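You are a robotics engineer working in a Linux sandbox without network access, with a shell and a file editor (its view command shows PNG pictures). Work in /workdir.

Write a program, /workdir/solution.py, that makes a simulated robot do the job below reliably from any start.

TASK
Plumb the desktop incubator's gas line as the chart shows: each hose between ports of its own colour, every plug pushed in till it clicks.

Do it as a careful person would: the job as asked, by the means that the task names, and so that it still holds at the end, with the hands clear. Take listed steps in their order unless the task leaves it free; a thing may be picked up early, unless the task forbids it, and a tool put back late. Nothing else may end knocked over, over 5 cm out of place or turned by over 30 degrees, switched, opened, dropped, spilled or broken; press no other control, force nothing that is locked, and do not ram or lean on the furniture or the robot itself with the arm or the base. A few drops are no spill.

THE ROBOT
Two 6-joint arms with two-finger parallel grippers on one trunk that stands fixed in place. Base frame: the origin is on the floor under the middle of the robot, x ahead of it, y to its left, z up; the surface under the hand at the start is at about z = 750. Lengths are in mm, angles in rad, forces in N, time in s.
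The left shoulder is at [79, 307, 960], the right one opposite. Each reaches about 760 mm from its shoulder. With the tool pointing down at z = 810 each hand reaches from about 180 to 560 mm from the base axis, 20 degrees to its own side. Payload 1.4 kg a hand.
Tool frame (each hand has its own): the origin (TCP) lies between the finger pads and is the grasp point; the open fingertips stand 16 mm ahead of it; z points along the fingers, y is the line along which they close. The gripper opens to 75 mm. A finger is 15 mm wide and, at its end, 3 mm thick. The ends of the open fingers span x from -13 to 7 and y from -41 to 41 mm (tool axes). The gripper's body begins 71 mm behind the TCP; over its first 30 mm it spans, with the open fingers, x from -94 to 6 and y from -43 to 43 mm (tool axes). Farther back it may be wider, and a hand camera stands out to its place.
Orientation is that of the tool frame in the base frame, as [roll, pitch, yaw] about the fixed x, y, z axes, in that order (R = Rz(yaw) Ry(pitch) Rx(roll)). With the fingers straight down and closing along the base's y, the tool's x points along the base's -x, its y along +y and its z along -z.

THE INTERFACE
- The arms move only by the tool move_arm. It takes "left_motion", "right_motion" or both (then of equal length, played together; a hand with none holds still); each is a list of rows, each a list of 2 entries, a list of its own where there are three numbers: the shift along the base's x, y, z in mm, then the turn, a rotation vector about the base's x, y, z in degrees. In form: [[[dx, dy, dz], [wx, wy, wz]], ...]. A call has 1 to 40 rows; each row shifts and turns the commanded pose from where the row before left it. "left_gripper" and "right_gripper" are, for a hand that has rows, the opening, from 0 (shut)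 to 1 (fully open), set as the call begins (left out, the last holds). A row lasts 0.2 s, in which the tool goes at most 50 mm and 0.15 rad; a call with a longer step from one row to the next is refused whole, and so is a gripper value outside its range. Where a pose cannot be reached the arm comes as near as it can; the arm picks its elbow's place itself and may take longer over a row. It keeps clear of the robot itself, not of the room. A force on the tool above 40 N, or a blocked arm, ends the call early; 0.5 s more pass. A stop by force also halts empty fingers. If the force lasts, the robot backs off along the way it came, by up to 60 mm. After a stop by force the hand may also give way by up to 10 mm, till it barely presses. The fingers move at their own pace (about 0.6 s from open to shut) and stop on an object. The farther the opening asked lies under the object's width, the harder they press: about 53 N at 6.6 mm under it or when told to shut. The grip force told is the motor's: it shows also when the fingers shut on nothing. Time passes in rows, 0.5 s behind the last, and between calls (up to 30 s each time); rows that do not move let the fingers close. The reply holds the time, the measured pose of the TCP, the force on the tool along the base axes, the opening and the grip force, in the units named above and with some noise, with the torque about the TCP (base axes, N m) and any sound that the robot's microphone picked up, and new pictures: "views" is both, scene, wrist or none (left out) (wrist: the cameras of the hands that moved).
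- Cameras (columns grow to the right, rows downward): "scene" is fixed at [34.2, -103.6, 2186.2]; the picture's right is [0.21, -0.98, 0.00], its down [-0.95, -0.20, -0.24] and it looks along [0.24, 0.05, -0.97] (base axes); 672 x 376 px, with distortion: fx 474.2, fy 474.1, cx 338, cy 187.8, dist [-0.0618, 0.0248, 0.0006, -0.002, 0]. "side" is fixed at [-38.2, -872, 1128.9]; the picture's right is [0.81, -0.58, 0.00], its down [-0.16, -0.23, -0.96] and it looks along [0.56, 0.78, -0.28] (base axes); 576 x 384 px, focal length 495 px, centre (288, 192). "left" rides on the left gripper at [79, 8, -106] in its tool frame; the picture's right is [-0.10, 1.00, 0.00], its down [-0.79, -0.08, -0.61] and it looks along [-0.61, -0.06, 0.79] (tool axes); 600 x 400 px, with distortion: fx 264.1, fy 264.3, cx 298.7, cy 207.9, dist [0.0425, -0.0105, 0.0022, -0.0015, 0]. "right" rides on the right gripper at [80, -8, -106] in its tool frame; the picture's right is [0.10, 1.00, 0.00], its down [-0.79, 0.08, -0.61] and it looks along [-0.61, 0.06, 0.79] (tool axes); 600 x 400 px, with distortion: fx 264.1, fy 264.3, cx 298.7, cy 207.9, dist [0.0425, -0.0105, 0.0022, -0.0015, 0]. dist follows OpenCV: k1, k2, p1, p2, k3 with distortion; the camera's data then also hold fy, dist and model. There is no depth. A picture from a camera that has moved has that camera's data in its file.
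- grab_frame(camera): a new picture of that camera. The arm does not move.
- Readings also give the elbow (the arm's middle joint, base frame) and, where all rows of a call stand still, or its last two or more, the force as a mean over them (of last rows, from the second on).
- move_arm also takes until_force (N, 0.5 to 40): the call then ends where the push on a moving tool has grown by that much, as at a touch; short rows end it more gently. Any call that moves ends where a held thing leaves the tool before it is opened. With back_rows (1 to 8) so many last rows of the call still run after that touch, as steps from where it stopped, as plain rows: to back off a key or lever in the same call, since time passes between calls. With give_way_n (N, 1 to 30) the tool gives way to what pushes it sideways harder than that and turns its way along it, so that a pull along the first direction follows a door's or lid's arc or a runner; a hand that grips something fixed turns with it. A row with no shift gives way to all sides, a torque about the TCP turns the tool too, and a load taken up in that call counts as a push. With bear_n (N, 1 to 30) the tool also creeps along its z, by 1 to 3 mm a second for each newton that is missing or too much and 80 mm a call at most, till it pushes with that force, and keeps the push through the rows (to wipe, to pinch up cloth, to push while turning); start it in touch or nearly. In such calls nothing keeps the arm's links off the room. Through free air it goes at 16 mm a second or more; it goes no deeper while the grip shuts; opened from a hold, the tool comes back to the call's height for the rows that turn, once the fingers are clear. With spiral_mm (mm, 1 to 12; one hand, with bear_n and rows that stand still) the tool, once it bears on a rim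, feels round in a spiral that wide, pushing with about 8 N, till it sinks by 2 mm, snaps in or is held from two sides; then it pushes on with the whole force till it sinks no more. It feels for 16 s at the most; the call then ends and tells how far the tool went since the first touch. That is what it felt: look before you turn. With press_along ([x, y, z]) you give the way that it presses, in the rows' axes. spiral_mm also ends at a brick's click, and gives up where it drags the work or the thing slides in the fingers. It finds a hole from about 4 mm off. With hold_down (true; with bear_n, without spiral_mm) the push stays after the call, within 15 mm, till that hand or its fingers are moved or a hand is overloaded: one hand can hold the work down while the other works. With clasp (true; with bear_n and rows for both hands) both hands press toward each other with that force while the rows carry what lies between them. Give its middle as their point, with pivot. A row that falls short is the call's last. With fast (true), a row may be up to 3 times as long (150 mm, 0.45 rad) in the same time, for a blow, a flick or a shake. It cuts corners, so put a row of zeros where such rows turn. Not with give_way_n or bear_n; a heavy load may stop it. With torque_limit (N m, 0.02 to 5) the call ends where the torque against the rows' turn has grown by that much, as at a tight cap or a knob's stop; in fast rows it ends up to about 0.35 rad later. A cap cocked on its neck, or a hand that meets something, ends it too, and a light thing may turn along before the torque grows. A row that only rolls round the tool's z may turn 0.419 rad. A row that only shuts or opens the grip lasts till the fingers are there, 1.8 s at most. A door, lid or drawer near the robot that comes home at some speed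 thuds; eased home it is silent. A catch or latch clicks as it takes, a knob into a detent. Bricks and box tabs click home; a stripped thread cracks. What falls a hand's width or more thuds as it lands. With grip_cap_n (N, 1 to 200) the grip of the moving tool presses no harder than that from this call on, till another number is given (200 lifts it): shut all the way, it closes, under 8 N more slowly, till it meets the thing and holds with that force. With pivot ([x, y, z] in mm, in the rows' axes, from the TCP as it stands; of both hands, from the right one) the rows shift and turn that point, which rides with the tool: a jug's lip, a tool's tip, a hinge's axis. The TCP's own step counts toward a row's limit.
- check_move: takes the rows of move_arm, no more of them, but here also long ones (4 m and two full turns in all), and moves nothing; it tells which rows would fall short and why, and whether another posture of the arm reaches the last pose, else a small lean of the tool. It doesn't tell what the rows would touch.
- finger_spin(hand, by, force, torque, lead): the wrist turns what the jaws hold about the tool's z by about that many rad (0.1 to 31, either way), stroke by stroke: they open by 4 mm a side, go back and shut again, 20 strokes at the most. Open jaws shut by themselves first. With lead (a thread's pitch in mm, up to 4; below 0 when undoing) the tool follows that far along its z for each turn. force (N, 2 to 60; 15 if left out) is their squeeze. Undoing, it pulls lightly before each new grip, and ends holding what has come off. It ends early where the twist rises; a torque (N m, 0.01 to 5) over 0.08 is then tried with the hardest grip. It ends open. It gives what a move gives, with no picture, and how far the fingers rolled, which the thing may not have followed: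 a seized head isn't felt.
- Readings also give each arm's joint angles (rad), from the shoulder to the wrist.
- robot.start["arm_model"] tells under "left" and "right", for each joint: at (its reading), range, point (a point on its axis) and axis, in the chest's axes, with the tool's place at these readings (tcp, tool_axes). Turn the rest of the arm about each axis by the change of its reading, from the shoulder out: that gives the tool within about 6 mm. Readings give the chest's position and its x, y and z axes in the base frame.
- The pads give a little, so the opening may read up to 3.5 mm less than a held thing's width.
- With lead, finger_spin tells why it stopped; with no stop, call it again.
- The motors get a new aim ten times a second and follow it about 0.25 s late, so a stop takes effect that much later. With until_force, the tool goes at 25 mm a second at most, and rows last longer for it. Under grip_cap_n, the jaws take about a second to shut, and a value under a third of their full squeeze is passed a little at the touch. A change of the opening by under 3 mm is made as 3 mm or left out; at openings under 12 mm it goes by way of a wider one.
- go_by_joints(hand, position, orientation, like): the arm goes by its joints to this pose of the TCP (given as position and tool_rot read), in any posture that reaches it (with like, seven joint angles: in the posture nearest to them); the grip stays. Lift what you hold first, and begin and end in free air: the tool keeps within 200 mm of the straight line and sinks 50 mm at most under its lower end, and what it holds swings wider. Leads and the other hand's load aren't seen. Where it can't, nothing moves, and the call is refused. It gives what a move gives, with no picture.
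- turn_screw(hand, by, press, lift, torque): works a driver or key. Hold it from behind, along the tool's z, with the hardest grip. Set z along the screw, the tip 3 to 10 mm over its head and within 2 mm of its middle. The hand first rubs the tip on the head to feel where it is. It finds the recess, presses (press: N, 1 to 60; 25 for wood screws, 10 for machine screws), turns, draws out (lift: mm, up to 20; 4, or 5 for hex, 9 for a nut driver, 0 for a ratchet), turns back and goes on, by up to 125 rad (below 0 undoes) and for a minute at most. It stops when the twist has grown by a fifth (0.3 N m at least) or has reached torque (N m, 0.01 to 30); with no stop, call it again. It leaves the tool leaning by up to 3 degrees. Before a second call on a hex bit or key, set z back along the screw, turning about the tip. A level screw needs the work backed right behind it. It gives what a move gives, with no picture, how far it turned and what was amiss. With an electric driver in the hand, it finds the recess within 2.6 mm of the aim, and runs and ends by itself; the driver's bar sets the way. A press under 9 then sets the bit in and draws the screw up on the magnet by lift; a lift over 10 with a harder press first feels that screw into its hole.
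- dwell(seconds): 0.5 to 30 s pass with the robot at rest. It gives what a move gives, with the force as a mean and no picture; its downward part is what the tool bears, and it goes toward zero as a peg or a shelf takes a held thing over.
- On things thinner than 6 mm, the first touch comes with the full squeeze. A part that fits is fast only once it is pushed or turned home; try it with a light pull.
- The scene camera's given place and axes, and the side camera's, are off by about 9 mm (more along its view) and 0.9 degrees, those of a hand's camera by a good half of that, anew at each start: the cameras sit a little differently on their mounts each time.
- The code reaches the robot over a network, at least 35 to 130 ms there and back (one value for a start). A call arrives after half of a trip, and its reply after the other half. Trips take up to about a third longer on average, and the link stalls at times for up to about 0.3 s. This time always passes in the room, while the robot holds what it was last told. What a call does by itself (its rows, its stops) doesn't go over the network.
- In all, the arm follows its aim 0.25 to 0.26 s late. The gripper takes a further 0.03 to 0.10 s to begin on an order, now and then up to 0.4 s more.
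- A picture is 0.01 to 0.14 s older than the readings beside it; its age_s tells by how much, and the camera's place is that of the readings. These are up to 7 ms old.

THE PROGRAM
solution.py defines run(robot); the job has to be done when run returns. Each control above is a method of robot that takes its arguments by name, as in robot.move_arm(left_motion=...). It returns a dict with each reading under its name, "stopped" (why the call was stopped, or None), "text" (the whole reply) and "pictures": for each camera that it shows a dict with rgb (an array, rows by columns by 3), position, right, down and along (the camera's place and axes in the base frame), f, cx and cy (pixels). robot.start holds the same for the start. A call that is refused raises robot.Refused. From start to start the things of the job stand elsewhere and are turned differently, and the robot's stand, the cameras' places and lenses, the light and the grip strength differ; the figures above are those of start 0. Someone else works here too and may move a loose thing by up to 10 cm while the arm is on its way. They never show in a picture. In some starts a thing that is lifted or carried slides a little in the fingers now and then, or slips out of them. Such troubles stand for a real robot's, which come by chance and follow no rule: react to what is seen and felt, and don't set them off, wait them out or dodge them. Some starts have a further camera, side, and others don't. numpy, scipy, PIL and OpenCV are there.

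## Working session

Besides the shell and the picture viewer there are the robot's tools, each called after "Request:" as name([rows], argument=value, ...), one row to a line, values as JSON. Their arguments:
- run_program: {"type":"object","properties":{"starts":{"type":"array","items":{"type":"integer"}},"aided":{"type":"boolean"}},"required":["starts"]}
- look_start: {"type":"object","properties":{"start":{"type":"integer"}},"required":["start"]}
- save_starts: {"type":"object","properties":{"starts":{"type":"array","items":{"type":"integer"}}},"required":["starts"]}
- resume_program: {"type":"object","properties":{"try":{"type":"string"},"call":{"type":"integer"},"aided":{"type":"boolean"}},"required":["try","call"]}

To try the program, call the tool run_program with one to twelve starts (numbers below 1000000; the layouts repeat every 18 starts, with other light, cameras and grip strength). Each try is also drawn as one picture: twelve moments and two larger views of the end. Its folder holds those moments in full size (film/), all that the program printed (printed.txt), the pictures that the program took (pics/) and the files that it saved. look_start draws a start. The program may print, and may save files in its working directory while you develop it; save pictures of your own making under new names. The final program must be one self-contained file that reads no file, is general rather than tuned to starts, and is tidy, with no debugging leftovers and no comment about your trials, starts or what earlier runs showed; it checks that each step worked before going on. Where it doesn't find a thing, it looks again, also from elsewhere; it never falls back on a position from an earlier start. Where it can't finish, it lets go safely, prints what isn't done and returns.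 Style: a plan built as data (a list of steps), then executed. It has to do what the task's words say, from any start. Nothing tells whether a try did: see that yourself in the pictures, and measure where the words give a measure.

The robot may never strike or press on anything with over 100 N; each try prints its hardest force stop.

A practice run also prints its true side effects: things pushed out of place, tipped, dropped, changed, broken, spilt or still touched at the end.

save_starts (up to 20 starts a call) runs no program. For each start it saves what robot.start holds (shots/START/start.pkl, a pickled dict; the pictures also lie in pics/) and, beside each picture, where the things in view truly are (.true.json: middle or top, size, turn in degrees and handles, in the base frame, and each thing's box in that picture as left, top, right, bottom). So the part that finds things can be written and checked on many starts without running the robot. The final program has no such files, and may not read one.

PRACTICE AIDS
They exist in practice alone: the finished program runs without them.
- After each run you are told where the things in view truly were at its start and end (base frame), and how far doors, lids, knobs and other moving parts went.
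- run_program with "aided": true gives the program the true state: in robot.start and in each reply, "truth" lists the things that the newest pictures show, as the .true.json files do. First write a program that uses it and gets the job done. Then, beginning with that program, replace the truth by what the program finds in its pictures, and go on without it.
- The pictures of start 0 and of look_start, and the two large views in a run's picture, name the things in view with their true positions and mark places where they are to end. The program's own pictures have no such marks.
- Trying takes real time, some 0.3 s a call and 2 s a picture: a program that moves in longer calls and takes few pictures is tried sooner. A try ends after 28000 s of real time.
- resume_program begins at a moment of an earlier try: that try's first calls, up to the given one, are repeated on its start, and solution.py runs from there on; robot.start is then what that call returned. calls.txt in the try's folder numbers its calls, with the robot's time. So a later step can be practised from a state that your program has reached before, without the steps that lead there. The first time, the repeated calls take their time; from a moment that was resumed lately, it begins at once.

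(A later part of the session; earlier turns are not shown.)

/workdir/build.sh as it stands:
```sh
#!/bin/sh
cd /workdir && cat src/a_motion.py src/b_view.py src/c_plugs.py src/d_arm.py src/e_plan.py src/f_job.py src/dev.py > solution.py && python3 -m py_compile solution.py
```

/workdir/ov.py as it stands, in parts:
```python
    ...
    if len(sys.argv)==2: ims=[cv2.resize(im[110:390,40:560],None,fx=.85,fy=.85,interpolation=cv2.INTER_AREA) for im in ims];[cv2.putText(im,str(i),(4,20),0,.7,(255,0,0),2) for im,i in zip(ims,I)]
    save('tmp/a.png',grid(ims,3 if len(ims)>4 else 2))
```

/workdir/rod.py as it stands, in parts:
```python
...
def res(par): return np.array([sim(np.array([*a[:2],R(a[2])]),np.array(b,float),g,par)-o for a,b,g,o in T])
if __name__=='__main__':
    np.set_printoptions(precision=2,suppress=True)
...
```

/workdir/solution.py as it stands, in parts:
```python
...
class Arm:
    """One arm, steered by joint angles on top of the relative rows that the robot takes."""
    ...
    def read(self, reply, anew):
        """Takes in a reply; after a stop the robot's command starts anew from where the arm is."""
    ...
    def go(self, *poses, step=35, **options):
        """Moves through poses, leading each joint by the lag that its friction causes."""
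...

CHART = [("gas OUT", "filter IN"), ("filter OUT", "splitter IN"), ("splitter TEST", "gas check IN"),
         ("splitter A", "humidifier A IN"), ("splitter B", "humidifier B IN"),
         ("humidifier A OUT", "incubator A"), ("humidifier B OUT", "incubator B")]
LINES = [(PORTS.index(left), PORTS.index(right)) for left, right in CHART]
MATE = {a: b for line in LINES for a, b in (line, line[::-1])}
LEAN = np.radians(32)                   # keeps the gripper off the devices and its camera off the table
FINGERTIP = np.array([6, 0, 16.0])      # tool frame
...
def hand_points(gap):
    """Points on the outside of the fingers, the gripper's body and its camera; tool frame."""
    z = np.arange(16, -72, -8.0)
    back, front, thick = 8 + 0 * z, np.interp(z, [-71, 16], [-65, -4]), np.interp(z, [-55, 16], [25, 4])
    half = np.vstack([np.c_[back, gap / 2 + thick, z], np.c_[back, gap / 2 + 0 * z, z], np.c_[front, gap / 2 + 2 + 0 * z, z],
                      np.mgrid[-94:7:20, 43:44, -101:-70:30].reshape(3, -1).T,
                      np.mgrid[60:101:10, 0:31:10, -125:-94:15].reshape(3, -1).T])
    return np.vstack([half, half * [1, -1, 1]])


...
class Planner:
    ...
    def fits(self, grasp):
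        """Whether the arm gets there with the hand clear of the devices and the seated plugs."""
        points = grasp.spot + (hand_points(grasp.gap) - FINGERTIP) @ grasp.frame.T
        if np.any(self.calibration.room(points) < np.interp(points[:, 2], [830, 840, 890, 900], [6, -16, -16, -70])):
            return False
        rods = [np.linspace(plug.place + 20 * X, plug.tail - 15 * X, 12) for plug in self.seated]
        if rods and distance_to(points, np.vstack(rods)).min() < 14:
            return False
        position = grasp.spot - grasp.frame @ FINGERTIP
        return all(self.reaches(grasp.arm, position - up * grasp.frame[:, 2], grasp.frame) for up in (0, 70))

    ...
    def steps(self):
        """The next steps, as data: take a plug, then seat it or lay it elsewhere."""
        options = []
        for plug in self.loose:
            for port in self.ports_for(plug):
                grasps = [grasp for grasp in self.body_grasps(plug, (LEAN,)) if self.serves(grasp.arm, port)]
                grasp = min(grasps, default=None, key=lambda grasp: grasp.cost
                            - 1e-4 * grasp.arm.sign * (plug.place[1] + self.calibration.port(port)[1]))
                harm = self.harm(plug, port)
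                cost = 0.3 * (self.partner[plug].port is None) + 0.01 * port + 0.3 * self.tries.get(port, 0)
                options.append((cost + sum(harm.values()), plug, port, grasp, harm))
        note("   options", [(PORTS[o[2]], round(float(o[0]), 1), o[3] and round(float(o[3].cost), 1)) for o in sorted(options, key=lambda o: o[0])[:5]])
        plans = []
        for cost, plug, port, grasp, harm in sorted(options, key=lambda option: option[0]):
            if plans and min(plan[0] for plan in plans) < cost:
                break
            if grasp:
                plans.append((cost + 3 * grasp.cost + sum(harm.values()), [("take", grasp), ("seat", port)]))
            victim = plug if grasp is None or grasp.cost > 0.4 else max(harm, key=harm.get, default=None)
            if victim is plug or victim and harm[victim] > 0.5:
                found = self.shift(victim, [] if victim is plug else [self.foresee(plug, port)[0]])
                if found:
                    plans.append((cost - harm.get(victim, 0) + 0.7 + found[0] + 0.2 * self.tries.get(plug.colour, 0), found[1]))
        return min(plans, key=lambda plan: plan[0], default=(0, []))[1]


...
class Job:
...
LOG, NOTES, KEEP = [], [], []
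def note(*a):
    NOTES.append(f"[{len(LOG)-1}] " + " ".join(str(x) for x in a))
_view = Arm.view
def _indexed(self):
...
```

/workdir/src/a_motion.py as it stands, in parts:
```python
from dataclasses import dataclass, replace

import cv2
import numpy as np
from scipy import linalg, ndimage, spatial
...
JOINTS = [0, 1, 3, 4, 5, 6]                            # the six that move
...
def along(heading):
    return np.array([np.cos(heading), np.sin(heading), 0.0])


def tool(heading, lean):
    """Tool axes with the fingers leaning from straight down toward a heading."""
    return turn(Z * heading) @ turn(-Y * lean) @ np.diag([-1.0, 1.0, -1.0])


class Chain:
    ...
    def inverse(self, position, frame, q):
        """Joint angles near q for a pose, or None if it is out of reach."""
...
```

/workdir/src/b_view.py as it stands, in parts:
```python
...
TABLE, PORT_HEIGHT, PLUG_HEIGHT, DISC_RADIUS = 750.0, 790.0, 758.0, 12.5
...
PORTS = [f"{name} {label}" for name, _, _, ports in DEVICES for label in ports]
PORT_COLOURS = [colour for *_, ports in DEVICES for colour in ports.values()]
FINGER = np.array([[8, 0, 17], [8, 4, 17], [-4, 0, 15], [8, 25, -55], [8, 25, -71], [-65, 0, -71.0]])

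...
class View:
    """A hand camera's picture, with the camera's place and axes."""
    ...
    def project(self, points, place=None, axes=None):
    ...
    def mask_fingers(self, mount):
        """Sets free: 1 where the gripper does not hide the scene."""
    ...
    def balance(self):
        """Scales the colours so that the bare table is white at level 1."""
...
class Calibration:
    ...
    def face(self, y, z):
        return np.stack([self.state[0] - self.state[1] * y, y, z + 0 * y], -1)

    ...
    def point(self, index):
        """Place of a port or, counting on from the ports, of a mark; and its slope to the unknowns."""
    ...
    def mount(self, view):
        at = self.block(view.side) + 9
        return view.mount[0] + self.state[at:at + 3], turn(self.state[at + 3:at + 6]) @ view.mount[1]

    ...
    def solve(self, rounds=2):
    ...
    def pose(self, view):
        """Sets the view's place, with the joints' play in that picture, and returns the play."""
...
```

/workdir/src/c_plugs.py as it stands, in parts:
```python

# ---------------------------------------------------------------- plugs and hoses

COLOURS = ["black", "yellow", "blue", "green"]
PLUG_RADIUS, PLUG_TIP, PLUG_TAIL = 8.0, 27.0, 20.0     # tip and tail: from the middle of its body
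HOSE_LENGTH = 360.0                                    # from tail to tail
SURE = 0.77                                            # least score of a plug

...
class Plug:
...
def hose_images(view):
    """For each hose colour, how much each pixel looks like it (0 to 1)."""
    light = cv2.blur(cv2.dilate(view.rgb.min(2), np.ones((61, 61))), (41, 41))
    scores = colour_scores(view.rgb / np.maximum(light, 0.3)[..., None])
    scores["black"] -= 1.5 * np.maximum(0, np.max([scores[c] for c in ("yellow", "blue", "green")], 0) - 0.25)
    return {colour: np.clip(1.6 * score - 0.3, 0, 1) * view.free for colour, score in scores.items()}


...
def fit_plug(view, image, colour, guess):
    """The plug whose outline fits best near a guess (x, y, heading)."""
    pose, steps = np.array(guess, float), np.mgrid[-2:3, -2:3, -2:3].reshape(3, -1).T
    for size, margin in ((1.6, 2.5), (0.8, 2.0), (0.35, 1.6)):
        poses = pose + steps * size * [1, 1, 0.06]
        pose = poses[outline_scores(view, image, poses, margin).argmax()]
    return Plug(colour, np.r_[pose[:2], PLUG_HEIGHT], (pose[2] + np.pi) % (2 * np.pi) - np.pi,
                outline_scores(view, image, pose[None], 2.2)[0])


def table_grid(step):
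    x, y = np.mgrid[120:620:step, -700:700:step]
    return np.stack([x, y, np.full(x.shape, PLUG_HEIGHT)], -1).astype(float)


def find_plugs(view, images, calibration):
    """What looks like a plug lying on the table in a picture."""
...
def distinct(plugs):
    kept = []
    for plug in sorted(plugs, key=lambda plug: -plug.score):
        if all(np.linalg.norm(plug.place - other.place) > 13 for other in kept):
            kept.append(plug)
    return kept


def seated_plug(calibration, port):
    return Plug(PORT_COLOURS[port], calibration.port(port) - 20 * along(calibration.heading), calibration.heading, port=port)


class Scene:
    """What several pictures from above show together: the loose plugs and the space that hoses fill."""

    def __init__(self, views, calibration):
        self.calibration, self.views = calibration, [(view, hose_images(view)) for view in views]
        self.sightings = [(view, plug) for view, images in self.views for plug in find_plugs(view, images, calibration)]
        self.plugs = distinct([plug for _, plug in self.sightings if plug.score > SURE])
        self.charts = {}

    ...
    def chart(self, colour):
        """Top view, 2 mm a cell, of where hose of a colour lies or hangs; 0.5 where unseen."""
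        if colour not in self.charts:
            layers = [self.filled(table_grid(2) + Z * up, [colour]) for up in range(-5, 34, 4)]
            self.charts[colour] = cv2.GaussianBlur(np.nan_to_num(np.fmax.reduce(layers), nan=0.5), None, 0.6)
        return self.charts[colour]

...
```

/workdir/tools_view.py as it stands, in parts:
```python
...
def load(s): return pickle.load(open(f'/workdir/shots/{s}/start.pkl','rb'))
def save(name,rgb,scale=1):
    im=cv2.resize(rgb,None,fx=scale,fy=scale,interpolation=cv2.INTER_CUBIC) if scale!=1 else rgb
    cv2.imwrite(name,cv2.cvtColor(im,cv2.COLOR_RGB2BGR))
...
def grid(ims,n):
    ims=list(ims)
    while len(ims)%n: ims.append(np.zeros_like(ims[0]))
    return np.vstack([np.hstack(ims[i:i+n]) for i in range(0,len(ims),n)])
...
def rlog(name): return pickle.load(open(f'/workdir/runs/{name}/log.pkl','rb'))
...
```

```bash
cd /workdir; python3 - <<'E'
from tools_view import *
L=rlog('015_start5')
for i in range(333,340):
    l=L[i];d=l['d'];print(i,l['call'],len(l['k'].get('left_motion',[])),l['k'].get('left_gripper'),d['t'],d['left_position'],d['left_finger_gap'],d['left_ft_force'],d.get('stopped'),d.get('heard'))
L=rlog('016_start7')
for i in range(38,45):
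    l=L[i];d=l['d'];print(i,l['call'],d['right_position'],np.round(d['right_joint angles'],2),d.get('stopped'),[x for x in d['text'].split('\n') if 'short' in x or 'reach' in x or 'clear' in x])
print(list(L[40]['d'].keys()))
E
```

```text
333 move_arm 14 None 990.8 [376.9, 134.8, 763.0] 25.9 [0.9, 1.2, 6.9] None None
334 move_arm 4 0 992.4 [375.7, 134.7, 763.0] 14.6 [1.5, 0.2, 7.1] None None
335 move_arm 21 None 997.3 [352.1, 194.5, 785.0] 14.6 [-2.8, -0.3, 0.9] None None
336 move_arm 13 None 1000.6 [352.9, 197.8, 764.6] 14.6 [-0.2, 2.1, 6.0] None None
337 move_arm 4 0.4 1002.0 [355.8, 202.4, 764.9] 29.4 [0.0, 3.0, 5.1] None None
338 move_arm 6 None 1003.9 [356.1, 198.9, 811.1] 29.4 [-0.1, -0.1, -3.0] None None
339 move_arm 10 0.0 1006.5 [284.6, 77.1, 961.2] 14.7 [2.6, 0.7, -2.3] None None
38 move_arm [275.7, -492.1, 962.4] [-0.65  0.19  0.    1.68  1.26  1.54 -0.66] None []
39 move_arm [275.7, -492.1, 962.4] [-0.65  0.19  0.    1.68  1.26  1.54 -0.66] None []
40 move_arm [224.1, -17.8, 824.5] [ 1.14  0.45  0.    1.91  0.79  1.52 -1.03] None []
41 move_arm [225.1, -15.2, 822.7] [ 1.14  0.45  0.    1.92  0.77  1.52 -1.03] None ["right hand out of reach, approached as far as the arm can: row 1 (row 1: the arm would meet the robot's body; short by 19.0 mm and 0.035 rad)"]
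42 move_arm [308.1, -214.6, 890.2] [ 0.47  0.07  0.    2.12  0.95  1.54 -1.22] None []
43 move_arm [305.5, -214.2, 823.4] [ 0.48  0.2   0.    2.27  0.67  1.54 -1.21] None []
44 move_arm [309.6, -217.4, 824.0] [ 0.46  0.2   0.    2.26  0.67  1.54 -1.24] None []
['stopped', 'text', 't', 'left_position', 'left_tool_rot', 'left_ft_force', 'left_wrist_torque', 'left_finger_gap', 'left_grip_force', 'left_joint angles', 'left_elbow', 'right_position', 'right_tool_rot', 'right_ft_force', 'right_wrist_torque', 'right_finger_gap', 'right_grip_force', 'right_joint angles', 'right_elbow', "right joints allow a turn about the tool's z of", 'chest position', 'chest axes', 'truth', 'pictures']
```

```bash
cd /workdir; cp -r src tmp/src_v2; python3 - <<'E'
s=open('src/a_motion.py').read()
s=s.replace("from dataclasses import dataclass, replace\n","from dataclasses import dataclass, replace\nfrom functools import cache\nfrom itertools import combinations\n")
s=s.replace('''def tool(heading, lean):''','''def flat(point):
    """A point seen from above, as a complex number."""
    return point[..., 0] + 1j * point[..., 1]


def raised(place, height):
    return np.stack([place.real, place.imag, height + 0 * place.real], -1)


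def wrap(angle):
    return (angle + np.pi) % (2 * np.pi) - np.pi


def tool(heading, lean):''')
open('src/a_motion.py','w').write(s)
s=open('src/b_view.py').read()
s=s.replace('''FINGER = np''','''CHART = [("gas OUT", "filter IN"), ("filter OUT", "splitter IN"), ("splitter TEST", "gas check IN"),
         ("splitter A", "humidifier A IN"), ("splitter B", "humidifier B IN"),
         ("humidifier A OUT", "incubator A"), ("humidifier B OUT", "incubator B")]
LINES = [(PORTS.index(left), PORTS.index(right)) for left, right in CHART]
MATE = {a: b for line in LINES for a, b in (line, line[::-1])}
FINGER = np''')
open('src/b_view.py','w').write(s)

s=open('src/c_plugs.py').read()
s=s.replace("(pose[2] + np.pi) % (2 * np.pi) - np.pi,\n                outline","wrap(pose[2]), outline")
s=s.replace("# ---------------------------------------------------------------- plugs and hoses","# ---------------------------------------------------------------- plugs")
s=s.replace("HOSE_LENGTH = 360.0                                    # from tail to tail\n","")
s=s[:s.index("class Scene:")].rstrip()+"\n"
open('src/c_plugs.py','w').write(s)
E
cat > src/c_scene.py <<'E'


# ---------------------------------------------------------------- hoses
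# A hose with its plugs is a chain of 22 links; nodes 1 and 21 are the plugs' middles, 2 and 20 their tails.
# It is springy and at rest in a U. Forces are counted in the table's friction on one link.

LINK, HOSE_LENGTH = 20.0, 360.0
NODES = np.arange(23)
BENDING = 5100.0 * np.r_[1000, 2, [1] * 17, 2, 1000]
REST_BEND = np.diff(np.clip((NODES[1:] - 11.5) / 4.5, -0.5, 0.5)) * np.pi
RUBBING = np.r_[3.3, 3.3, [1] * 19, 3.3, 3.3]
SEATED_LIFT, AIRBORNE = 0.45, 13.5      # a port's height as a part of a carry's; links that a carry lifts


@dataclass(eq=False)
class Hose:
    plugs: tuple        # at its first and last node
    nodes: np.ndarray   # seen from above
    ports: tuple = ()   # where the plugs belong

    @staticmethod
    def between(first, last, way):
        """The hose along a way from one plug's tail to the other's."""
        way = way + (flat(last.tail) - way[-1]) * np.linspace(0, 1, len(way)) ** 8
        middle = np.interp(np.linspace(0, len(way) - 1, 19), np.arange(len(way)), way)
        ends = [flat(plug.tail) + LINK * np.exp(1j * plug.heading) * np.array([1, 2]) for plug in (first, last)]
        return Hose((first, last), np.r_[ends[0][::-1], middle, ends[1]])

    @property
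    def seats(self):
        return {plug.port for plug in self.plugs} - {None}

    @property
    def curl(self):
        """1 if it bends to the left on its way from the first plug, else -1."""
        links = np.diff(self.nodes[6:17])
        return np.copysign(1, np.angle(links[1:] / links[:-1]).sum())

    @property
    def looped(self):
        """Whether it crosses itself."""
        links, apart = np.diff(self.nodes), self.nodes[None] - self.nodes[:-1, None]
        sides = (apart / links[:, None]).imag
        parts = np.triu(sides[:, 1:] * sides[:, :-1] < 0, 2) | np.tril(sides[:, 1:] * sides[:, :-1] < 0, -2)
        return bool((parts & parts.T).any())

    def reversed(self):
        return Hose(self.plugs[::-1], self.nodes[::-1], self.ports[::-1])

    def balls(self, skip=(0, 0)):
        """Balls (x, y, z, radius) that stand for it, but for those between two nodes."""
        at = np.arange(0, 22.1, 0.25)
        at = at[(at < skip[0]) | (at >= skip[1])]
        radius = np.interp(at, [0, 0.5, 1.5, 2, 20, 20.5, 21.5, 22], [5, 8, 8, 2.5, 2.5, 8, 8, 5])
        height = TABLE + radius
        for plug, links in zip(self.plugs, (at, 22 - at)):
            if plug.port is not None:
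                height = np.maximum(height, np.interp(links, [3, 11], [PORT_HEIGHT, TABLE]))
                radius = radius + 8 * (links < 2)
        return np.c_[raised(np.interp(at, NODES, self.nodes), height), radius]

    def drag(self, held, stages, calibration):
        """Foresees several ways of carrying the held nodes through stages (place, turn, lift).

        A last stage without lift lets go. Returns the hoses as they end up, and where their nodes rubbed.
        """
        middle, count = self.nodes[held].mean(), len(stages[-1][0])
        stages = [np.array([part + np.zeros(count) for part in stage], complex) for stage in [(middle, 0, 0), *stages]]
        path = [before + (after - before) * t for before, after in zip(stages, stages[1:])
                for t in np.linspace(0, 1, int(np.abs((after - before).T * [1, 60, 40]).max() / 10) + 2)[1:]]
        nodes, links_off = np.tile(self.nodes, (count, 1)), np.abs(NODES - np.mean(held))
        state = np.c_[nodes[:, 0].real, nodes[:, 0].imag, np.unwrap(np.angle(np.diff(nodes)))]
        bends = np.diff(np.eye(24)[2:], axis=0)
        stiffness, preload = bends.T * BENDING @ bends, bends.T * BENDING @ REST_BEND * self.curl
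        seated, rubbed = self.plugs[1].port is not None, []
        for step, (place, swing, lift) in enumerate(path + path[-1:] * 3):
            lift, anchors, pinned = lift[0].real, nodes.copy(), (NODES > 19) & seated
            rubbing = (RUBBING * np.clip(links_off - AIRBORNE * lift ** 0.5, 0.001, 1)
                       * np.clip(21 - NODES - AIRBORNE * SEATED_LIFT ** 0.5, 0.001, 1) ** seated)
            anchors[:, pinned] = self.nodes[pinned]
            if lift or step < len(path):
                anchors[:, held] = place[:, None] + np.outer(np.exp(1j * swing), self.nodes[held] - middle)
                pinned[held] = True
            length = LINK * (1 - 0.14 * lift ** 1.5 * ((links_off[1:] < 10) & (abs(NODES[1:] - 11.5) < 9)))
            for turn_ in range(8):
                links = length * np.exp(1j * state[:, 2:])
                nodes = np.cumsum(np.c_[flat(state), links], 1)
                slope = np.c_[np.tile([1, 1j], (count, 1)), 1j * links][:, None] * np.tri(23, 24, 1)
                weight = np.where(pinned, 300, rubbing / np.maximum(np.abs(nodes - anchors), 0.05 if turn_ else 3))
                pull = weight * (nodes - anchors) + 3 * ~pinned * np.maximum(0, 7 - calibration.room(raised(nodes, 0)))
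                weight = weight + 3 * (calibration.room(raised(nodes, 0)) < 7)
                back = slope.conj().transpose(0, 2, 1)
                state = state - np.linalg.solve(stiffness + (back @ (weight[..., None] * slope)).real,
                                                (state @ stiffness - preload)[..., None] + (back @ pull[..., None]).real)[..., 0]
            rubbed.append(nodes[:, rubbing > 0.5])
        hoses = [replace(self, nodes=row, plugs=tuple(
            replace(plug, place=raised(end[1], plug.place[2]), heading=np.angle(end[0] - end[2]))
            for plug, end in zip(self.plugs, (row, row[::-1])))) for row in nodes]
        return hoses, np.hstack(rubbed)


class Scene:
    """What several pictures from above show together: the loose plugs and the hoses' ways."""

    def __init__(self, views, calibration):
        self.calibration, self.views = calibration, [(view, hose_images(view)) for view in views]
        self.sightings = [(view, plug) for view, images in self.views for plug in find_plugs(view, images, calibration)]
        self.plugs = distinct([plug for _, plug in self.sightings if plug.score > 0.55])
        self.charts = {}

    def filled(self, points, colour):
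        """For a 2-d array of points, how surely hose of a colour is there; nan where unseen."""
        least, count = np.ones(points.shape[:2], np.float32), np.zeros(points.shape[:2])
        for view, images in self.views:
            ray = points - view.place
            foot = view.place + ray * ((TABLE - view.place[2]) / ray[..., 2:])
            near = (np.linalg.norm(ray, axis=2) < 520) & (self.calibration.room(foot) > 2)
            pixels = view.project(points).astype(np.float32)
            seen = near & (cv2.remap(view.free, pixels, None, cv2.INTER_LINEAR) > 0.99)
            least = np.where(seen, np.minimum(least, cv2.remap(images[colour], pixels, None, cv2.INTER_LINEAR)), least)
            count += seen
        return np.where(count > (points[..., 2] > PLUG_HEIGHT), least, np.nan)

    def chart(self, colour):
        """Top view, 2 mm a cell, of where hose of a colour lies or hangs; 0.5 where unseen."""
        if colour not in self.charts:
            layers = [self.filled(table_grid(2) + Z * up, colour) for up in range(-5, 34, 4)]
            self.charts[colour] = cv2.GaussianBlur(np.nan_to_num(np.fmax.reduce(layers), nan=0.5), None, 0.6)
        return self.charts[colour]

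    def trace(self, plug, others):
        """The best smooth ways of a hose's length from a plug, to each other plug and to anywhere: (cost, way)."""
        origin, step = flat(table_grid(100)[0, 0]), 5.0
        bends = np.array([-0.36, -0.22, -0.11, -0.04, 0, 0.04, 0.11, 0.22, 0.36])
        ways, heading, cost = np.array([[flat(plug.tail)]]), np.array([plug.heading + np.pi]), np.zeros(1)
        best = [(np.inf, None)] * (len(others) + 1)
        for length in np.arange(step, HOSE_LENGTH + 40, step):
            heading = (heading[:, None] + bends).ravel()
            place = np.repeat(ways[:, -1], len(bends)) + step * np.exp(1j * heading)
            cell = (place - origin) / 2
            seen = ndimage.map_coordinates(self.chart(plug.colour), [cell.real, cell.imag], order=1, cval=0.5)
            cost = (cost[:, None] + 5 * bends ** 2).ravel() + 2 * np.maximum(0, 0.8 - seen) ** 2
            order = np.argsort(cost)
            cells = np.round(np.c_[cell.real, cell.imag, heading / 0.12])[order] @ [1e7, 1e3, 1]
            keep = order[np.sort(np.unique(cells, return_index=True)[1])[:1500]]
            ways, heading, cost = np.c_[ways[keep // len(bends)], place[keep]], heading[keep], cost[keep]
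            totals = [cost + np.abs(ways[:, -1] - flat(other.tail)) ** 2 / 25 + 8 * (1 - np.cos(heading - other.heading))
                      for other in others] + [cost]
            for k, total in enumerate(totals):
                rated = total.min() + ((length - HOSE_LENGTH) / 12) ** 2
                if rated < best[k][0]:
                    best[k] = rated, ways[total.argmin()]
        return best

    def hoses(self, colour):
        """The hoses of a colour that fit the pictures best, each with the ports that it has to join."""
        lines = [line for line in LINES if PORT_COLOURS[line[0]] == colour]
        seated = [seated_plug(self.calibration, port) for line in lines for port in line if port in self.calibration.plugged]
        loose = [plug for plug in self.plugs if plug.colour == colour][:3 * len(lines)] * (len(seated) < 2 * len(lines))
        options = []
        for plug in seated + loose:
            mate = [other for other in seated if other.port == MATE.get(plug.port)]
            others = mate or [other for other in seated + loose if other is not plug
                              and (other.port is None or plug.port is None and MATE[other.port] not in self.calibration.plugged)]
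            for other, (cost, way) in zip(others + [None] * (not mate), self.trace(plug, others)):
                if other is None:
                    heading = np.angle(way[-1] - way[-4])
                    other = Plug(colour, raised(way[-1], PLUG_HEIGHT) + PLUG_TAIL * along(heading), heading, 0.0)
                doubt = sum(np.interp(end.score, [0, 0.55, 0.85], [25, 15, 0]) - 200 * (end.port is not None) for end in (plug, other))
                options.append((cost + doubt, Hose.between(plug, other, way)))

        def misfit(chosen):
            total = sum(cost - 70 for cost, _ in chosen)
            for (_, one), (_, other) in combinations(chosen, 2):
                total += 1000 * bool(set(one.plugs) & set(other.plugs))
                total += 4 * (np.abs(one.nodes[:, None] - flat(other.balls())).min(1) < 5).sum()
            return total

        chosen = min((chosen for count in range(len(lines) + 1) for chosen in combinations(options, count)), key=misfit)
        self.costs[colour] = [round(float(c) + 200 * len(h.seats)) for c, h in chosen]
        hoses = [hose if hose.curl > 0 else hose.reversed() for _, hose in chosen]
        hoses.sort(key=lambda hose: (not hose.seats, -hose.nodes.imag.mean()))
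        for hose in hoses:
            line = next((line for line in lines if hose.seats & set(line)), lines[0])
            lines.remove(line)
            hose.ports = line[::-1] if hose.plugs[0].port == line[1] or hose.plugs[1].port == line[0] else line
        return hoses
E
sed -i 's/self.charts = {}/self.charts, self.costs = {}, {}/' src/c_scene.py
sed -i 's/c_plugs.py src/c_plugs.py src\/c_scene.py src/' build.sh
cat > src/e_plan.py <<'E'


# ---------------------------------------------------------------- planning

LEAN = np.radians(32)                   # keeps the gripper off the devices and its camera off the table
FINGERTIP = np.array([6, 0, 16.0])      # tool frame
CARRY_HEIGHT, CARRY_ROOM = 838.0, 75.0  # things are carried this high, and this far before the devices


@dataclass
class Grasp:
    """A way to take a hose by its first plug or, where that is covered, by a link behind it."""
    arm: Arm
    hose: Hose
    spot: np.ndarray    # where the fingertips meet the table
    heading: float      # of what is held
    lean: float = LEAN
    flip: float = 0.0
    gap: float = 31.0
    link: int = 0

    @staticmethod
    def of(arm, hose, link=0, **manner):
        held = hose.nodes[[link, link + 1] if link else [0, 2]]
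        heading = np.angle(held[0] - held[1])
        return Grasp(arm, hose, raised(held.mean(), TABLE) - 1.5 * along(heading), heading, link=link, **manner)

    @property
    def frame(self):
        return tool(self.heading + self.flip, self.lean)

    @property
    def held(self):
        return [self.link, self.link + 1] if self.link else [0, 1, 2]

    @property
    def retreat(self):
        """How far it is first drawn back, from under whatever lies across the plug."""
        return 45.0 if self.link else 18.0

    def to(self, place, heading):
        """The same hold with the plug at another place."""
        behind = 1.5 + LINK * max(0, self.link - 0.5)
        return replace(self, spot=raised(place, TABLE) - behind * along(heading), heading=heading)

    def clearance(self, balls):
        """How far these balls stay from the fingers' ends and the space between them."""
        x, y, z = ((balls[:, :3] - self.spot) @ self.frame + FINGERTIP).T
        up = np.maximum(0, FINGERTIP[2] - z)
        outside = np.max([x - 8, -0.8 * (x + 4 + 0.7 * up), np.abs(y) - self.gap / 2 - 4 - 0.1 * up, z - 18], 0)
        return np.min(outside - balls[:, 3], initial=99)

    def own_balls(self):
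        return self.hose.balls((self.link - 1.5, self.link + 4) if self.link else (0, 6))


@dataclass
class Route:
    """A way to seat a hose's loose plugs, the first one carried by way of a detour to the side."""
    grasps: list
    detour: float = 0.0
    cost: float = 0.0
    rubbed: np.ndarray | None = None


def hand_points(gap):
    """Points on the outside of the fingers, the gripper's body and its camera; tool frame."""
    z = np.arange(16, -72, -8.0)
    back, front, thick = 8 + 0 * z, np.interp(z, [-71, 16], [-65, -4]), np.interp(z, [-55, 16], [25, 4])
    half = np.vstack([np.c_[back, gap / 2 + thick, z], np.c_[back, gap / 2 + 0 * z, z], np.c_[front, gap / 2 + 2 + 0 * z, z],
                      np.mgrid[-94:7:20, 43:44, -101:-70:30].reshape(3, -1).T,
                      np.mgrid[60:101:10, 0:31:10, -125:-94:15].reshape(3, -1).T])
    return np.vstack([half, half * [1, -1, 1]])


def crowding(clearance):
    """From 0 to 1: how likely a foreseen grasp with this clearance is to be barred."""
    return np.clip((14 - clearance) / 20, 0, 1)


class Planner:
    """Plans from one look over the table. Costs count the extra moves that are to be expected."""

    def __init__(self, hoses, calibration, arms, setbacks):
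        self.hoses, self.calibration, self.arms, self.setbacks = hoses, calibration, arms, setbacks
        self.serves = cache(self.serves)

    def reaches(self, arm, position, frame):
        q = arm.chain.inverse(position, frame, arm.chain.rest)
        return (q is not None and np.all((q > arm.chain.limits[:, 0] + 0.12) & (q < arm.chain.limits[:, 1] - 0.12))
                and arm.sign * position[1] > -90 and arm.sign * q[0] > -1.0)

    def serves(self, arm, port):
        return self.reaches(arm, self.calibration.port(port) - 25 * X + 8 * Z, tool(self.calibration.heading, LEAN))

    def fits(self, grasp):
        """Whether the arm gets there with the hand clear of the devices and the seated plugs."""
        points = grasp.spot + (hand_points(grasp.gap) - FINGERTIP) @ grasp.frame.T
        if np.any(self.calibration.room(points) < np.interp(points[:, 2], [830, 840, 890, 900], [6, -16, -16, -70])):
            return False
        rods = [np.linspace(self.calibration.port(port), self.calibration.port(port) - 50 * X, 12) for port in self.calibration.plugged]
        if rods and spatial.distance.cdist(points, np.vstack(rods)).min() < 14:
            return False
        position = grasp.spot - grasp.frame @ FINGERTIP
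        return all(self.reaches(grasp.arm, position - back, grasp.frame)
                   for back in (0, 70 * grasp.frame[:, 2], grasp.retreat * along(grasp.heading) - 70 * Z))

    def others(self, hose):
        return np.vstack([np.zeros((0, 4))] + [other.balls() for other in self.hoses if set(other.ports) != set(hose.ports)])

    def tried(self, kind, spot):
        """How often this was tried in vain at about this spot."""
        return sum(kind == other and np.linalg.norm(spot - place) < 15 for other, place in self.setbacks)

    def risk(self, grasp):
        """The cost of making a grasp now."""
        clearance = grasp.clearance(np.vstack([self.others(grasp.hose), grasp.own_balls()]))
        return (np.clip((5 - clearance) / 5, 0, 3) + 0.15 * (20 < grasp.gap < 30) + 0.1 * (grasp.lean != LEAN)
                + 0.4 * self.tried(("take", grasp.lean, grasp.gap), grasp.spot))

    def seating_grasp(self, hose):
        """The grasp with which an arm can seat the first plug, and 0; failing that, any arm's, and 1."""
        leftward = hose.nodes[1].imag + self.calibration.port(hose.ports[0])[1]
        grasps = [Grasp.of(arm, hose) for arm in sorted(self.arms.values(), key=lambda arm: -arm.sign * leftward)]
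        return next(((grasp, 0) for grasp in grasps if self.serves(grasp.arm, hose.ports[0]) and self.fits(grasp)), (grasps[0], 1))

    def stages(self, grasp):
        """The start of a carry, for Hose.drag."""
        back = grasp.spot - grasp.retreat * along(grasp.heading)
        over = back - X * max(0, CARRY_ROOM + LINK * grasp.link - self.calibration.room(back))
        return [(flat(back), 0, 0.1), (flat(over), 0, 1)]

    def seated(self, grasp, detours):
        """The hose, for each detour, with its first plug seated; and where it rubbed on the way."""
        plug = seated_plug(self.calibration, grasp.hose.ports[0])
        place, swing = flat(plug.place) + 0 * detours, wrap(plug.heading - grasp.heading)
        stages = [(place - 55 + 1j * detours, swing, 1), (place - 55, swing, 1), (place - 35, swing, SEATED_LIFT), (place, swing, SEATED_LIFT)]
        hoses, rubbed = grasp.hose.drag(grasp.held, self.stages(grasp) + stages, self.calibration)
        return [replace(hose, plugs=(plug, hose.plugs[1])) for hose in hoses], rubbed

    def arch(self, line):
        """The hose as it will hang between a line's ports."""
        plugs = [seated_plug(self.calibration, port) for port in line]
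        heading = plugs[0].heading + np.pi + np.cumsum(np.r_[0, REST_BEND])
        nodes = flat(plugs[0].place) + LINK * np.cumsum(np.r_[np.exp(1j * plugs[0].heading), np.exp(1j * heading)])
        hose = Hose((plugs[0], replace(plugs[1], port=None)), nodes, line).reversed()
        return self.seated(Grasp.of(None, hose), np.zeros(1))[0][0]

    def astray(self, hose):
        """The cost of a hose's lying looped, or near the table's edges."""
        points = raised(hose.nodes, 0)
        return (0.8 * hose.looped + max(0, self.calibration.room(points).max() - 320) / 30
                + max(0, points[:, 1].max() - self.calibration.port(0)[1] - 50) / 30)

    def routes(self, hose):
        routes = []
        for end in (hose, hose.reversed()):
            if end.plugs[0].port is None:
                first, cost = self.seating_grasp(end)
                cost = max(cost, end.plugs[0].score == 0, min(1, self.risk(first))) + 0.3 * self.tried("seat", self.calibration.port(end.ports[0]))
                if end.seats:
                    return [Route([first], cost=cost)]
                stand = self.calibration.port(end.ports[0]) - CARRY_ROOM * X
                detours = np.array([0.0] + [aside for aside in (-100, -50, 50, 100) if self.reaches(
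                    first.arm, np.r_[stand[0], stand[1] + aside, CARRY_HEIGHT], tool(0, LEAN))])
                for detour, after, rubbed in zip(detours, *self.seated(first, detours)):
                    second, barred = self.seating_grasp(after.reversed())
                    extra = max(barred, crowding(second.clearance(second.own_balls()))) + self.astray(after) + abs(detour) / 500
                    routes.append(Route([first, second], detour, cost + extra, rubbed))
        return routes

    def order(self):
        """A route for each hose that is left, in the order in which they least get in each other's way."""
        left = [hose for hose in self.hoses if len(hose.seats) < 2]
        done = np.vstack([np.zeros((0, 4))] + [hose.balls() for hose in self.hoses if hose not in left])
        shapes = {hose: (hose.balls(), self.arch(tuple(sorted(hose.ports))).balls()) for hose in left}
        rated = {hose: [] for hose in left}
        for hose in left:
            for route in self.routes(hose):
                clash = {}
                for other in set(left) - {hose}:
                    before = sum(crowding(grasp.clearance(shapes[other][0])) for grasp in route.grasps[1:]) + 0.8 * len(other.seats)
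                    if route.rubbed is not None:
                        before += 0.5 * crowding(np.abs(route.rubbed[:, None] - other.nodes).min() - 12)
                    clash[other] = before, sum(crowding(grasp.clearance(shapes[other][1])) for grasp in route.grasps)
                rated[hose].append((route, route.cost + sum(crowding(grasp.clearance(done)) for grasp in route.grasps[1:]), clash))

        @cache
        def best(rest):
            options = []
            for hose in rest:
                later, routes = best(tuple(other for other in rest if other is not hose))
                for route, cost, clash in rated[hose]:
                    cost += sum(costs[other not in rest] for other, costs in clash.items())
                    options.append((cost + 0.97 * later, [replace(route, cost=cost)] + routes))
            return min(options, key=lambda option: option[0], default=(0, []))

        return best(tuple(left))[1]

    def seat(self, route):
        """Steps that seat a route's first plug, with their cost; or None."""
        grasp, barred = self.seating_grasp(route.grasps[0].hose)
        if not barred and grasp.hose.plugs[0].score > 0:
            grasp = min((replace(grasp, gap=gap) for gap in (31.0, 26.0)), key=self.risk)
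            port = grasp.hose.ports[0]
            return self.risk(grasp) + 0.3 * self.tried("seat", self.calibration.port(port)), [("take", grasp), ("seat", port, route.detour)]
        return None

    def lays(self, grasp):
        """The best place to lay the held plug for seating it from there: (cost, grasp), or None."""
        hose, others = grasp.hose, self.others(grasp.hose)
        port = self.calibration.port(hose.ports[0])
        span = sorted([port[1], hose.nodes[1].imag])
        targets = [grasp.to(flat(self.calibration.face(y, 0)) - room, heading) for y in np.arange(span[0] - 100, span[1] + 101, 14)
                   for room in (60, 85, 115, 150) for heading in (-0.6, -0.3, 0, 0.3, 0.6) if grasp.arm.sign * y > -90]
        ahead = [replace(target, spot=target.spot + LINK * max(0, grasp.link - 0.5) * along(target.heading), lean=LEAN, flip=0.0, gap=31.0)
                 for target in targets]
        targets = [target for target, plug in zip(targets, ahead) if plug.clearance(others) > 3 and target.clearance(others) > -1 - 9 * bool(grasp.link)]
        targets = [target for target in targets[::1 + len(targets) // 200] if self.fits(target)]
        if not targets:
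            return None
        place = np.array([flat(target.spot + 1.5 * along(target.heading)) for target in targets])
        swing = wrap(np.array([target.heading for target in targets]) - grasp.heading)
        over = place - np.maximum(0, CARRY_ROOM + LINK * grasp.link - self.calibration.room(raised(place, 0)))
        options = []
        for target, laid in zip(targets, hose.drag(grasp.held, self.stages(grasp) + [(over, swing, 1), (place, swing, 0)], self.calibration)[0]):
            plug = Grasp.of(None, laid)
            cost = (2 * crowding(plug.clearance(np.vstack([others, plug.own_balls()])) - 4) + self.astray(laid)
                    + abs(laid.nodes[1] - flat(port) + 80) / 400 + abs(plug.heading) / 4 + 0.5 * self.tried("lay", target.spot)
                    + np.linalg.norm(plug.spot - target.to(0j, 0).spot * 0 - target.spot - LINK * max(0, grasp.link - 0.5) * along(target.heading)) / 60)
            options.append((cost, target, laid))
        options = [(cost + 1.5 * self.seating_grasp(laid)[1], target) for cost, target, laid in sorted(options, key=lambda option: option[0])[:40]]
        return min(options, key=lambda option: option[0])

    def shift(self, route):
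        """Steps that lay a route's first plug somewhere better, with their cost; or None."""
        hose, options = route.grasps[0].hose, []
        manners = [dict(link=0, lean=lean, gap=gap) for lean in (LEAN, LEAN / 2, 0.0) for gap in (31.0, 26.0)] * (hose.plugs[0].score > 0)
        manners += [dict(link=link, lean=lean, gap=20.0) for lean in (LEAN, 0.0) for link in range(3, 10)]
        for arm in self.arms.values():
            grasps = [Grasp.of(arm, hose, flip=flip, **manner) for manner in manners for flip in (0.0, np.pi)]
            rated = sorted(((self.risk(grasp) + 0.06 * grasp.link + 0.05 * bool(grasp.flip), grasp) for grasp in grasps), key=lambda entry: entry[0])
            for risk, grasp in [entry for entry in rated if self.fits(entry[1])][:2]:
                found = self.lays(grasp)
                if found:
                    options.append((0.45 + risk + 0.3 * found[0], [("take", grasp), ("lay", found[1])]))
        return min(options, key=lambda option: option[0], default=None)

    def steps(self):
        """The next steps, as data: take a plug, then seat it or lay it elsewhere."""
        options, routes = [], self.order()
        note("   order", " ".join(f"{r.grasps[0].hose.ports[0]}{'%+d' % r.detour * bool(r.detour)}:{r.cost:.1f}" for r in routes))
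        for rank, route in enumerate(routes):
            if any(cost < 0.5 + 0.8 * rank for cost, _ in options):
                break
            found = [self.seat(route)]
            if not found[0] or found[0][0] > 0.5:
                found.append(self.shift(route))
            options += [(cost + 0.8 * rank, steps) for cost, steps in filter(None, found)]
        note("   costs", [(steps[1][0], round(float(cost), 2)) for cost, steps in options])
        return min(options, key=lambda option: option[0], default=(0, []))[1]
E
./build.sh
cat > sc.py <<'E'
# rebuild the scans of a run; draw top views
import sys,time
from tools_view import *
src=open('solution.py').read();exec(src[:src.index('_view = Arm.view')])
def mk(chains,n,d):
    q=chains[n].inverse(np.array(d[n+'_position']),Rotation.from_euler('xyz',d[n+'_tool_rot']).as_matrix(),np.array(d[n+'_joint angles'])[JOINTS]);return View(d,n,q)
class FR:
    def __init__(s,st): s.start=st
def show(st): return [(a,(g.arm.side,g.spot[:2].round().tolist(),round(np.degrees(g.heading)),g.link,round(np.degrees(g.lean)),g.gap,bool(g.flip)) if isinstance(g,Grasp) else g,*r) for a,g,*r in st]
class Run:
    def __init__(s,name):
        s.L=rlog(name);s.K=pickle.load(open(f'runs/{name}/keep.pkl','rb'));s.job=Job(FR(s.L[0]['d']));s.C=s.job.calibration
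    def scene(s,k):
        n,vs,state,pl,tr=s.K[k];C=s.C;C.state=state;C.plugged=set(pl);V=[]
        for i,side,place,axes in vs:
            v=mk(C.chains,side,s.L[i]['d']);v.place,v.axes=place,axes;v.mask_fingers(C.mount(v));v.balance();V.append(v)
        s.n=n;s.tr=tr if isinstance(tr,list) else [];s.V=V;S=Scene(V,C);s.H=[h for c in COLOURS for h in S.hoses(c)];return S
    def planner(s): return Planner(s.H,s.C,s.job.arms,s.tr)
RGB={'black':(0,0,0),'yellow':(220,180,0),'blue':(30,80,255),'green':(0,160,40)}
def top(S,H=(),sc=1.5,ylim=(-620,620),extra=()):
    im=np.full((250,700,3),255.)
    for c in COLOURS:
        ch=S.chart(c);a=np.where(np.abs(ch-.5)<.01,.04,ch)[...,None];im=im*(1-a)+a*np.array(RGB[c])
    im=cv2.resize(im.astype(np.uint8),None,fx=sc,fy=sc);px=lambda p:(int(((p[1]+700)/2+.5)*sc),int(((p[0]-120)/2+.5)*sc))
    for h in H:
        for z in h.nodes[2:-2]: cv2.circle(im,px([z.real,z.imag]),1,(255,0,0),-1)
        for p in h.plugs:
            if p.port is None: col=(255,0,0) if p.score>0 else (255,0,255);cv2.circle(im,px(p.place),int(5*sc),col,1);cv2.line(im,px(p.place),px(p.place+27*along(p.heading)),col,1)
    for h in extra: cv2.polylines(im,[np.array([px([z.real,z.imag]) for z in h.nodes])],False,(0,200,220),1,cv2.LINE_AA)
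    for k in range(14): cv2.circle(im,px(S.calibration.port(k)),4,RGB[PORT_COLOURS[k]],-1 if k in S.calibration.plugged else 1)
    return up(im[int(25*sc):int(228*sc),int((ylim[0]+700)/2*sc):int((ylim[1]+700)/2*sc)])
if __name__=='__main__':
    R=Run(sys.argv[1]);ims=[];plan='-p' in sys.argv
    for k in ([int(a) for a in sys.argv[2:] if a!='-p'] or range(len(R.K))):
        t=time.time();S=R.scene(k);t1=time.time();im=top(S,R.H,sc=1.2);cv2.putText(im,f'{k}:{R.n}',(4,235),0,.6,(255,0,0),2);im[-1]=0;ims.append(im)
        if plan:
            st=R.planner().steps();print(k,S.costs,round(t1-t,1),round(time.time()-t1,1),show(st));print('\n'.join(NOTES));NOTES.clear()
    save('tmp/a.png',grid(ims,2))
E
python3 sc.py 015_start7 0 1 2 3 5 7 9 12 -p
```

```text
0 {'black': [12, 4], 'yellow': [5], 'blue': [10, 7], 'green': [11, 21]} 9.2 1.5 [('take', ('left', [467.0, 519.0], -15, 0, 32, 31.0, False)), ('seat', 0, np.float64(0.0))]
[-1]    order 0:0.0 11:0.0 10:0.5 2:0.5 5-50:0.1 9:0.3 7-50:1.1
[-1]    costs [('seat', 0.0)]
1 {'black': [6, 6], 'yellow': [8], 'blue': [11, 5], 'green': [10, 17]} 9.2 1.3 [('take', ('left', [484.0, 523.0], 19, 0, 32, 31.0, False)), ('seat', 0, 0.0)]
[-1]    order 0:0.0 11:0.0 6:0.5 9:0.3 2:0.5 5-50:0.1 7-50:1.1
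[-1]    costs [('seat', 0.0)]
2 {'black': [4, 5], 'yellow': [5], 'blue': [11, 5], 'green': [10, 16]} 9.4 1.3 [('take', ('right', [501.0, -189.0], 4, 0, 32, 31.0, False)), ('seat', 11, np.float64(0.0))]
[-1]    order 11:0.0 10:0.5 2:0.5 5-50:0.1 9:0.3 7-50:1.1
[-1]    costs [('seat', 0.0)]
3 {'black': [4, 7], 'yellow': [5], 'blue': [14, 7], 'green': [18, 26]} 9.4 1.1 [('take', ('left', [500.0, 25.0], 3, 0, 32, 31.0, False)), ('seat', 6, 0.0)]
[-1]    order 6:0.0 11:0.0 9:0.3 2:0.5 5-100:0.3 7-50:1.1
[-1]    costs [('seat', 0.0)]
5 {'black': [5, 5], 'yellow': [5], 'blue': [11, 4], 'green': [9, 14]} 9.8 1.1 [('take', ('right', [501.0, -189.0], 4, 0, 32, 31.0, False)), ('seat', 11, np.float64(0.0))]
[-1]    order 11:0.0 2:0.5 8:2.0 9:0.3 7-50:1.1
[-1]    costs [('seat', 0.0)]
7 {'black': [5, 8], 'yellow': [6], 'blue': [11, 7], 'green': [10, 13]} 9.5 0.9 [('take', ('left', [455.0, 261.0], 1, 0, 32, 31.0, False)), ('seat', 2, np.float64(0.0))]
[-1]    order 2:0.5 8:2.0 9:0.0 7-50:1.1
[-1]    costs [('seat', 0.0)]Traceback (most recent call last):
  File "/workdir/sc.py", line 37, in <module>
    st=R.planner().steps();print(k,S.costs,round(t1-t,1),round(time.time()-t1,1),show(st));print('\n'.join(NOTES));NOTES.clear()
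  File "<string>", line 1118, in steps
  File "<string>", line 1098, in shift
TypeError: can't multiply sequence by non-int of type 'numpy.bool'
```

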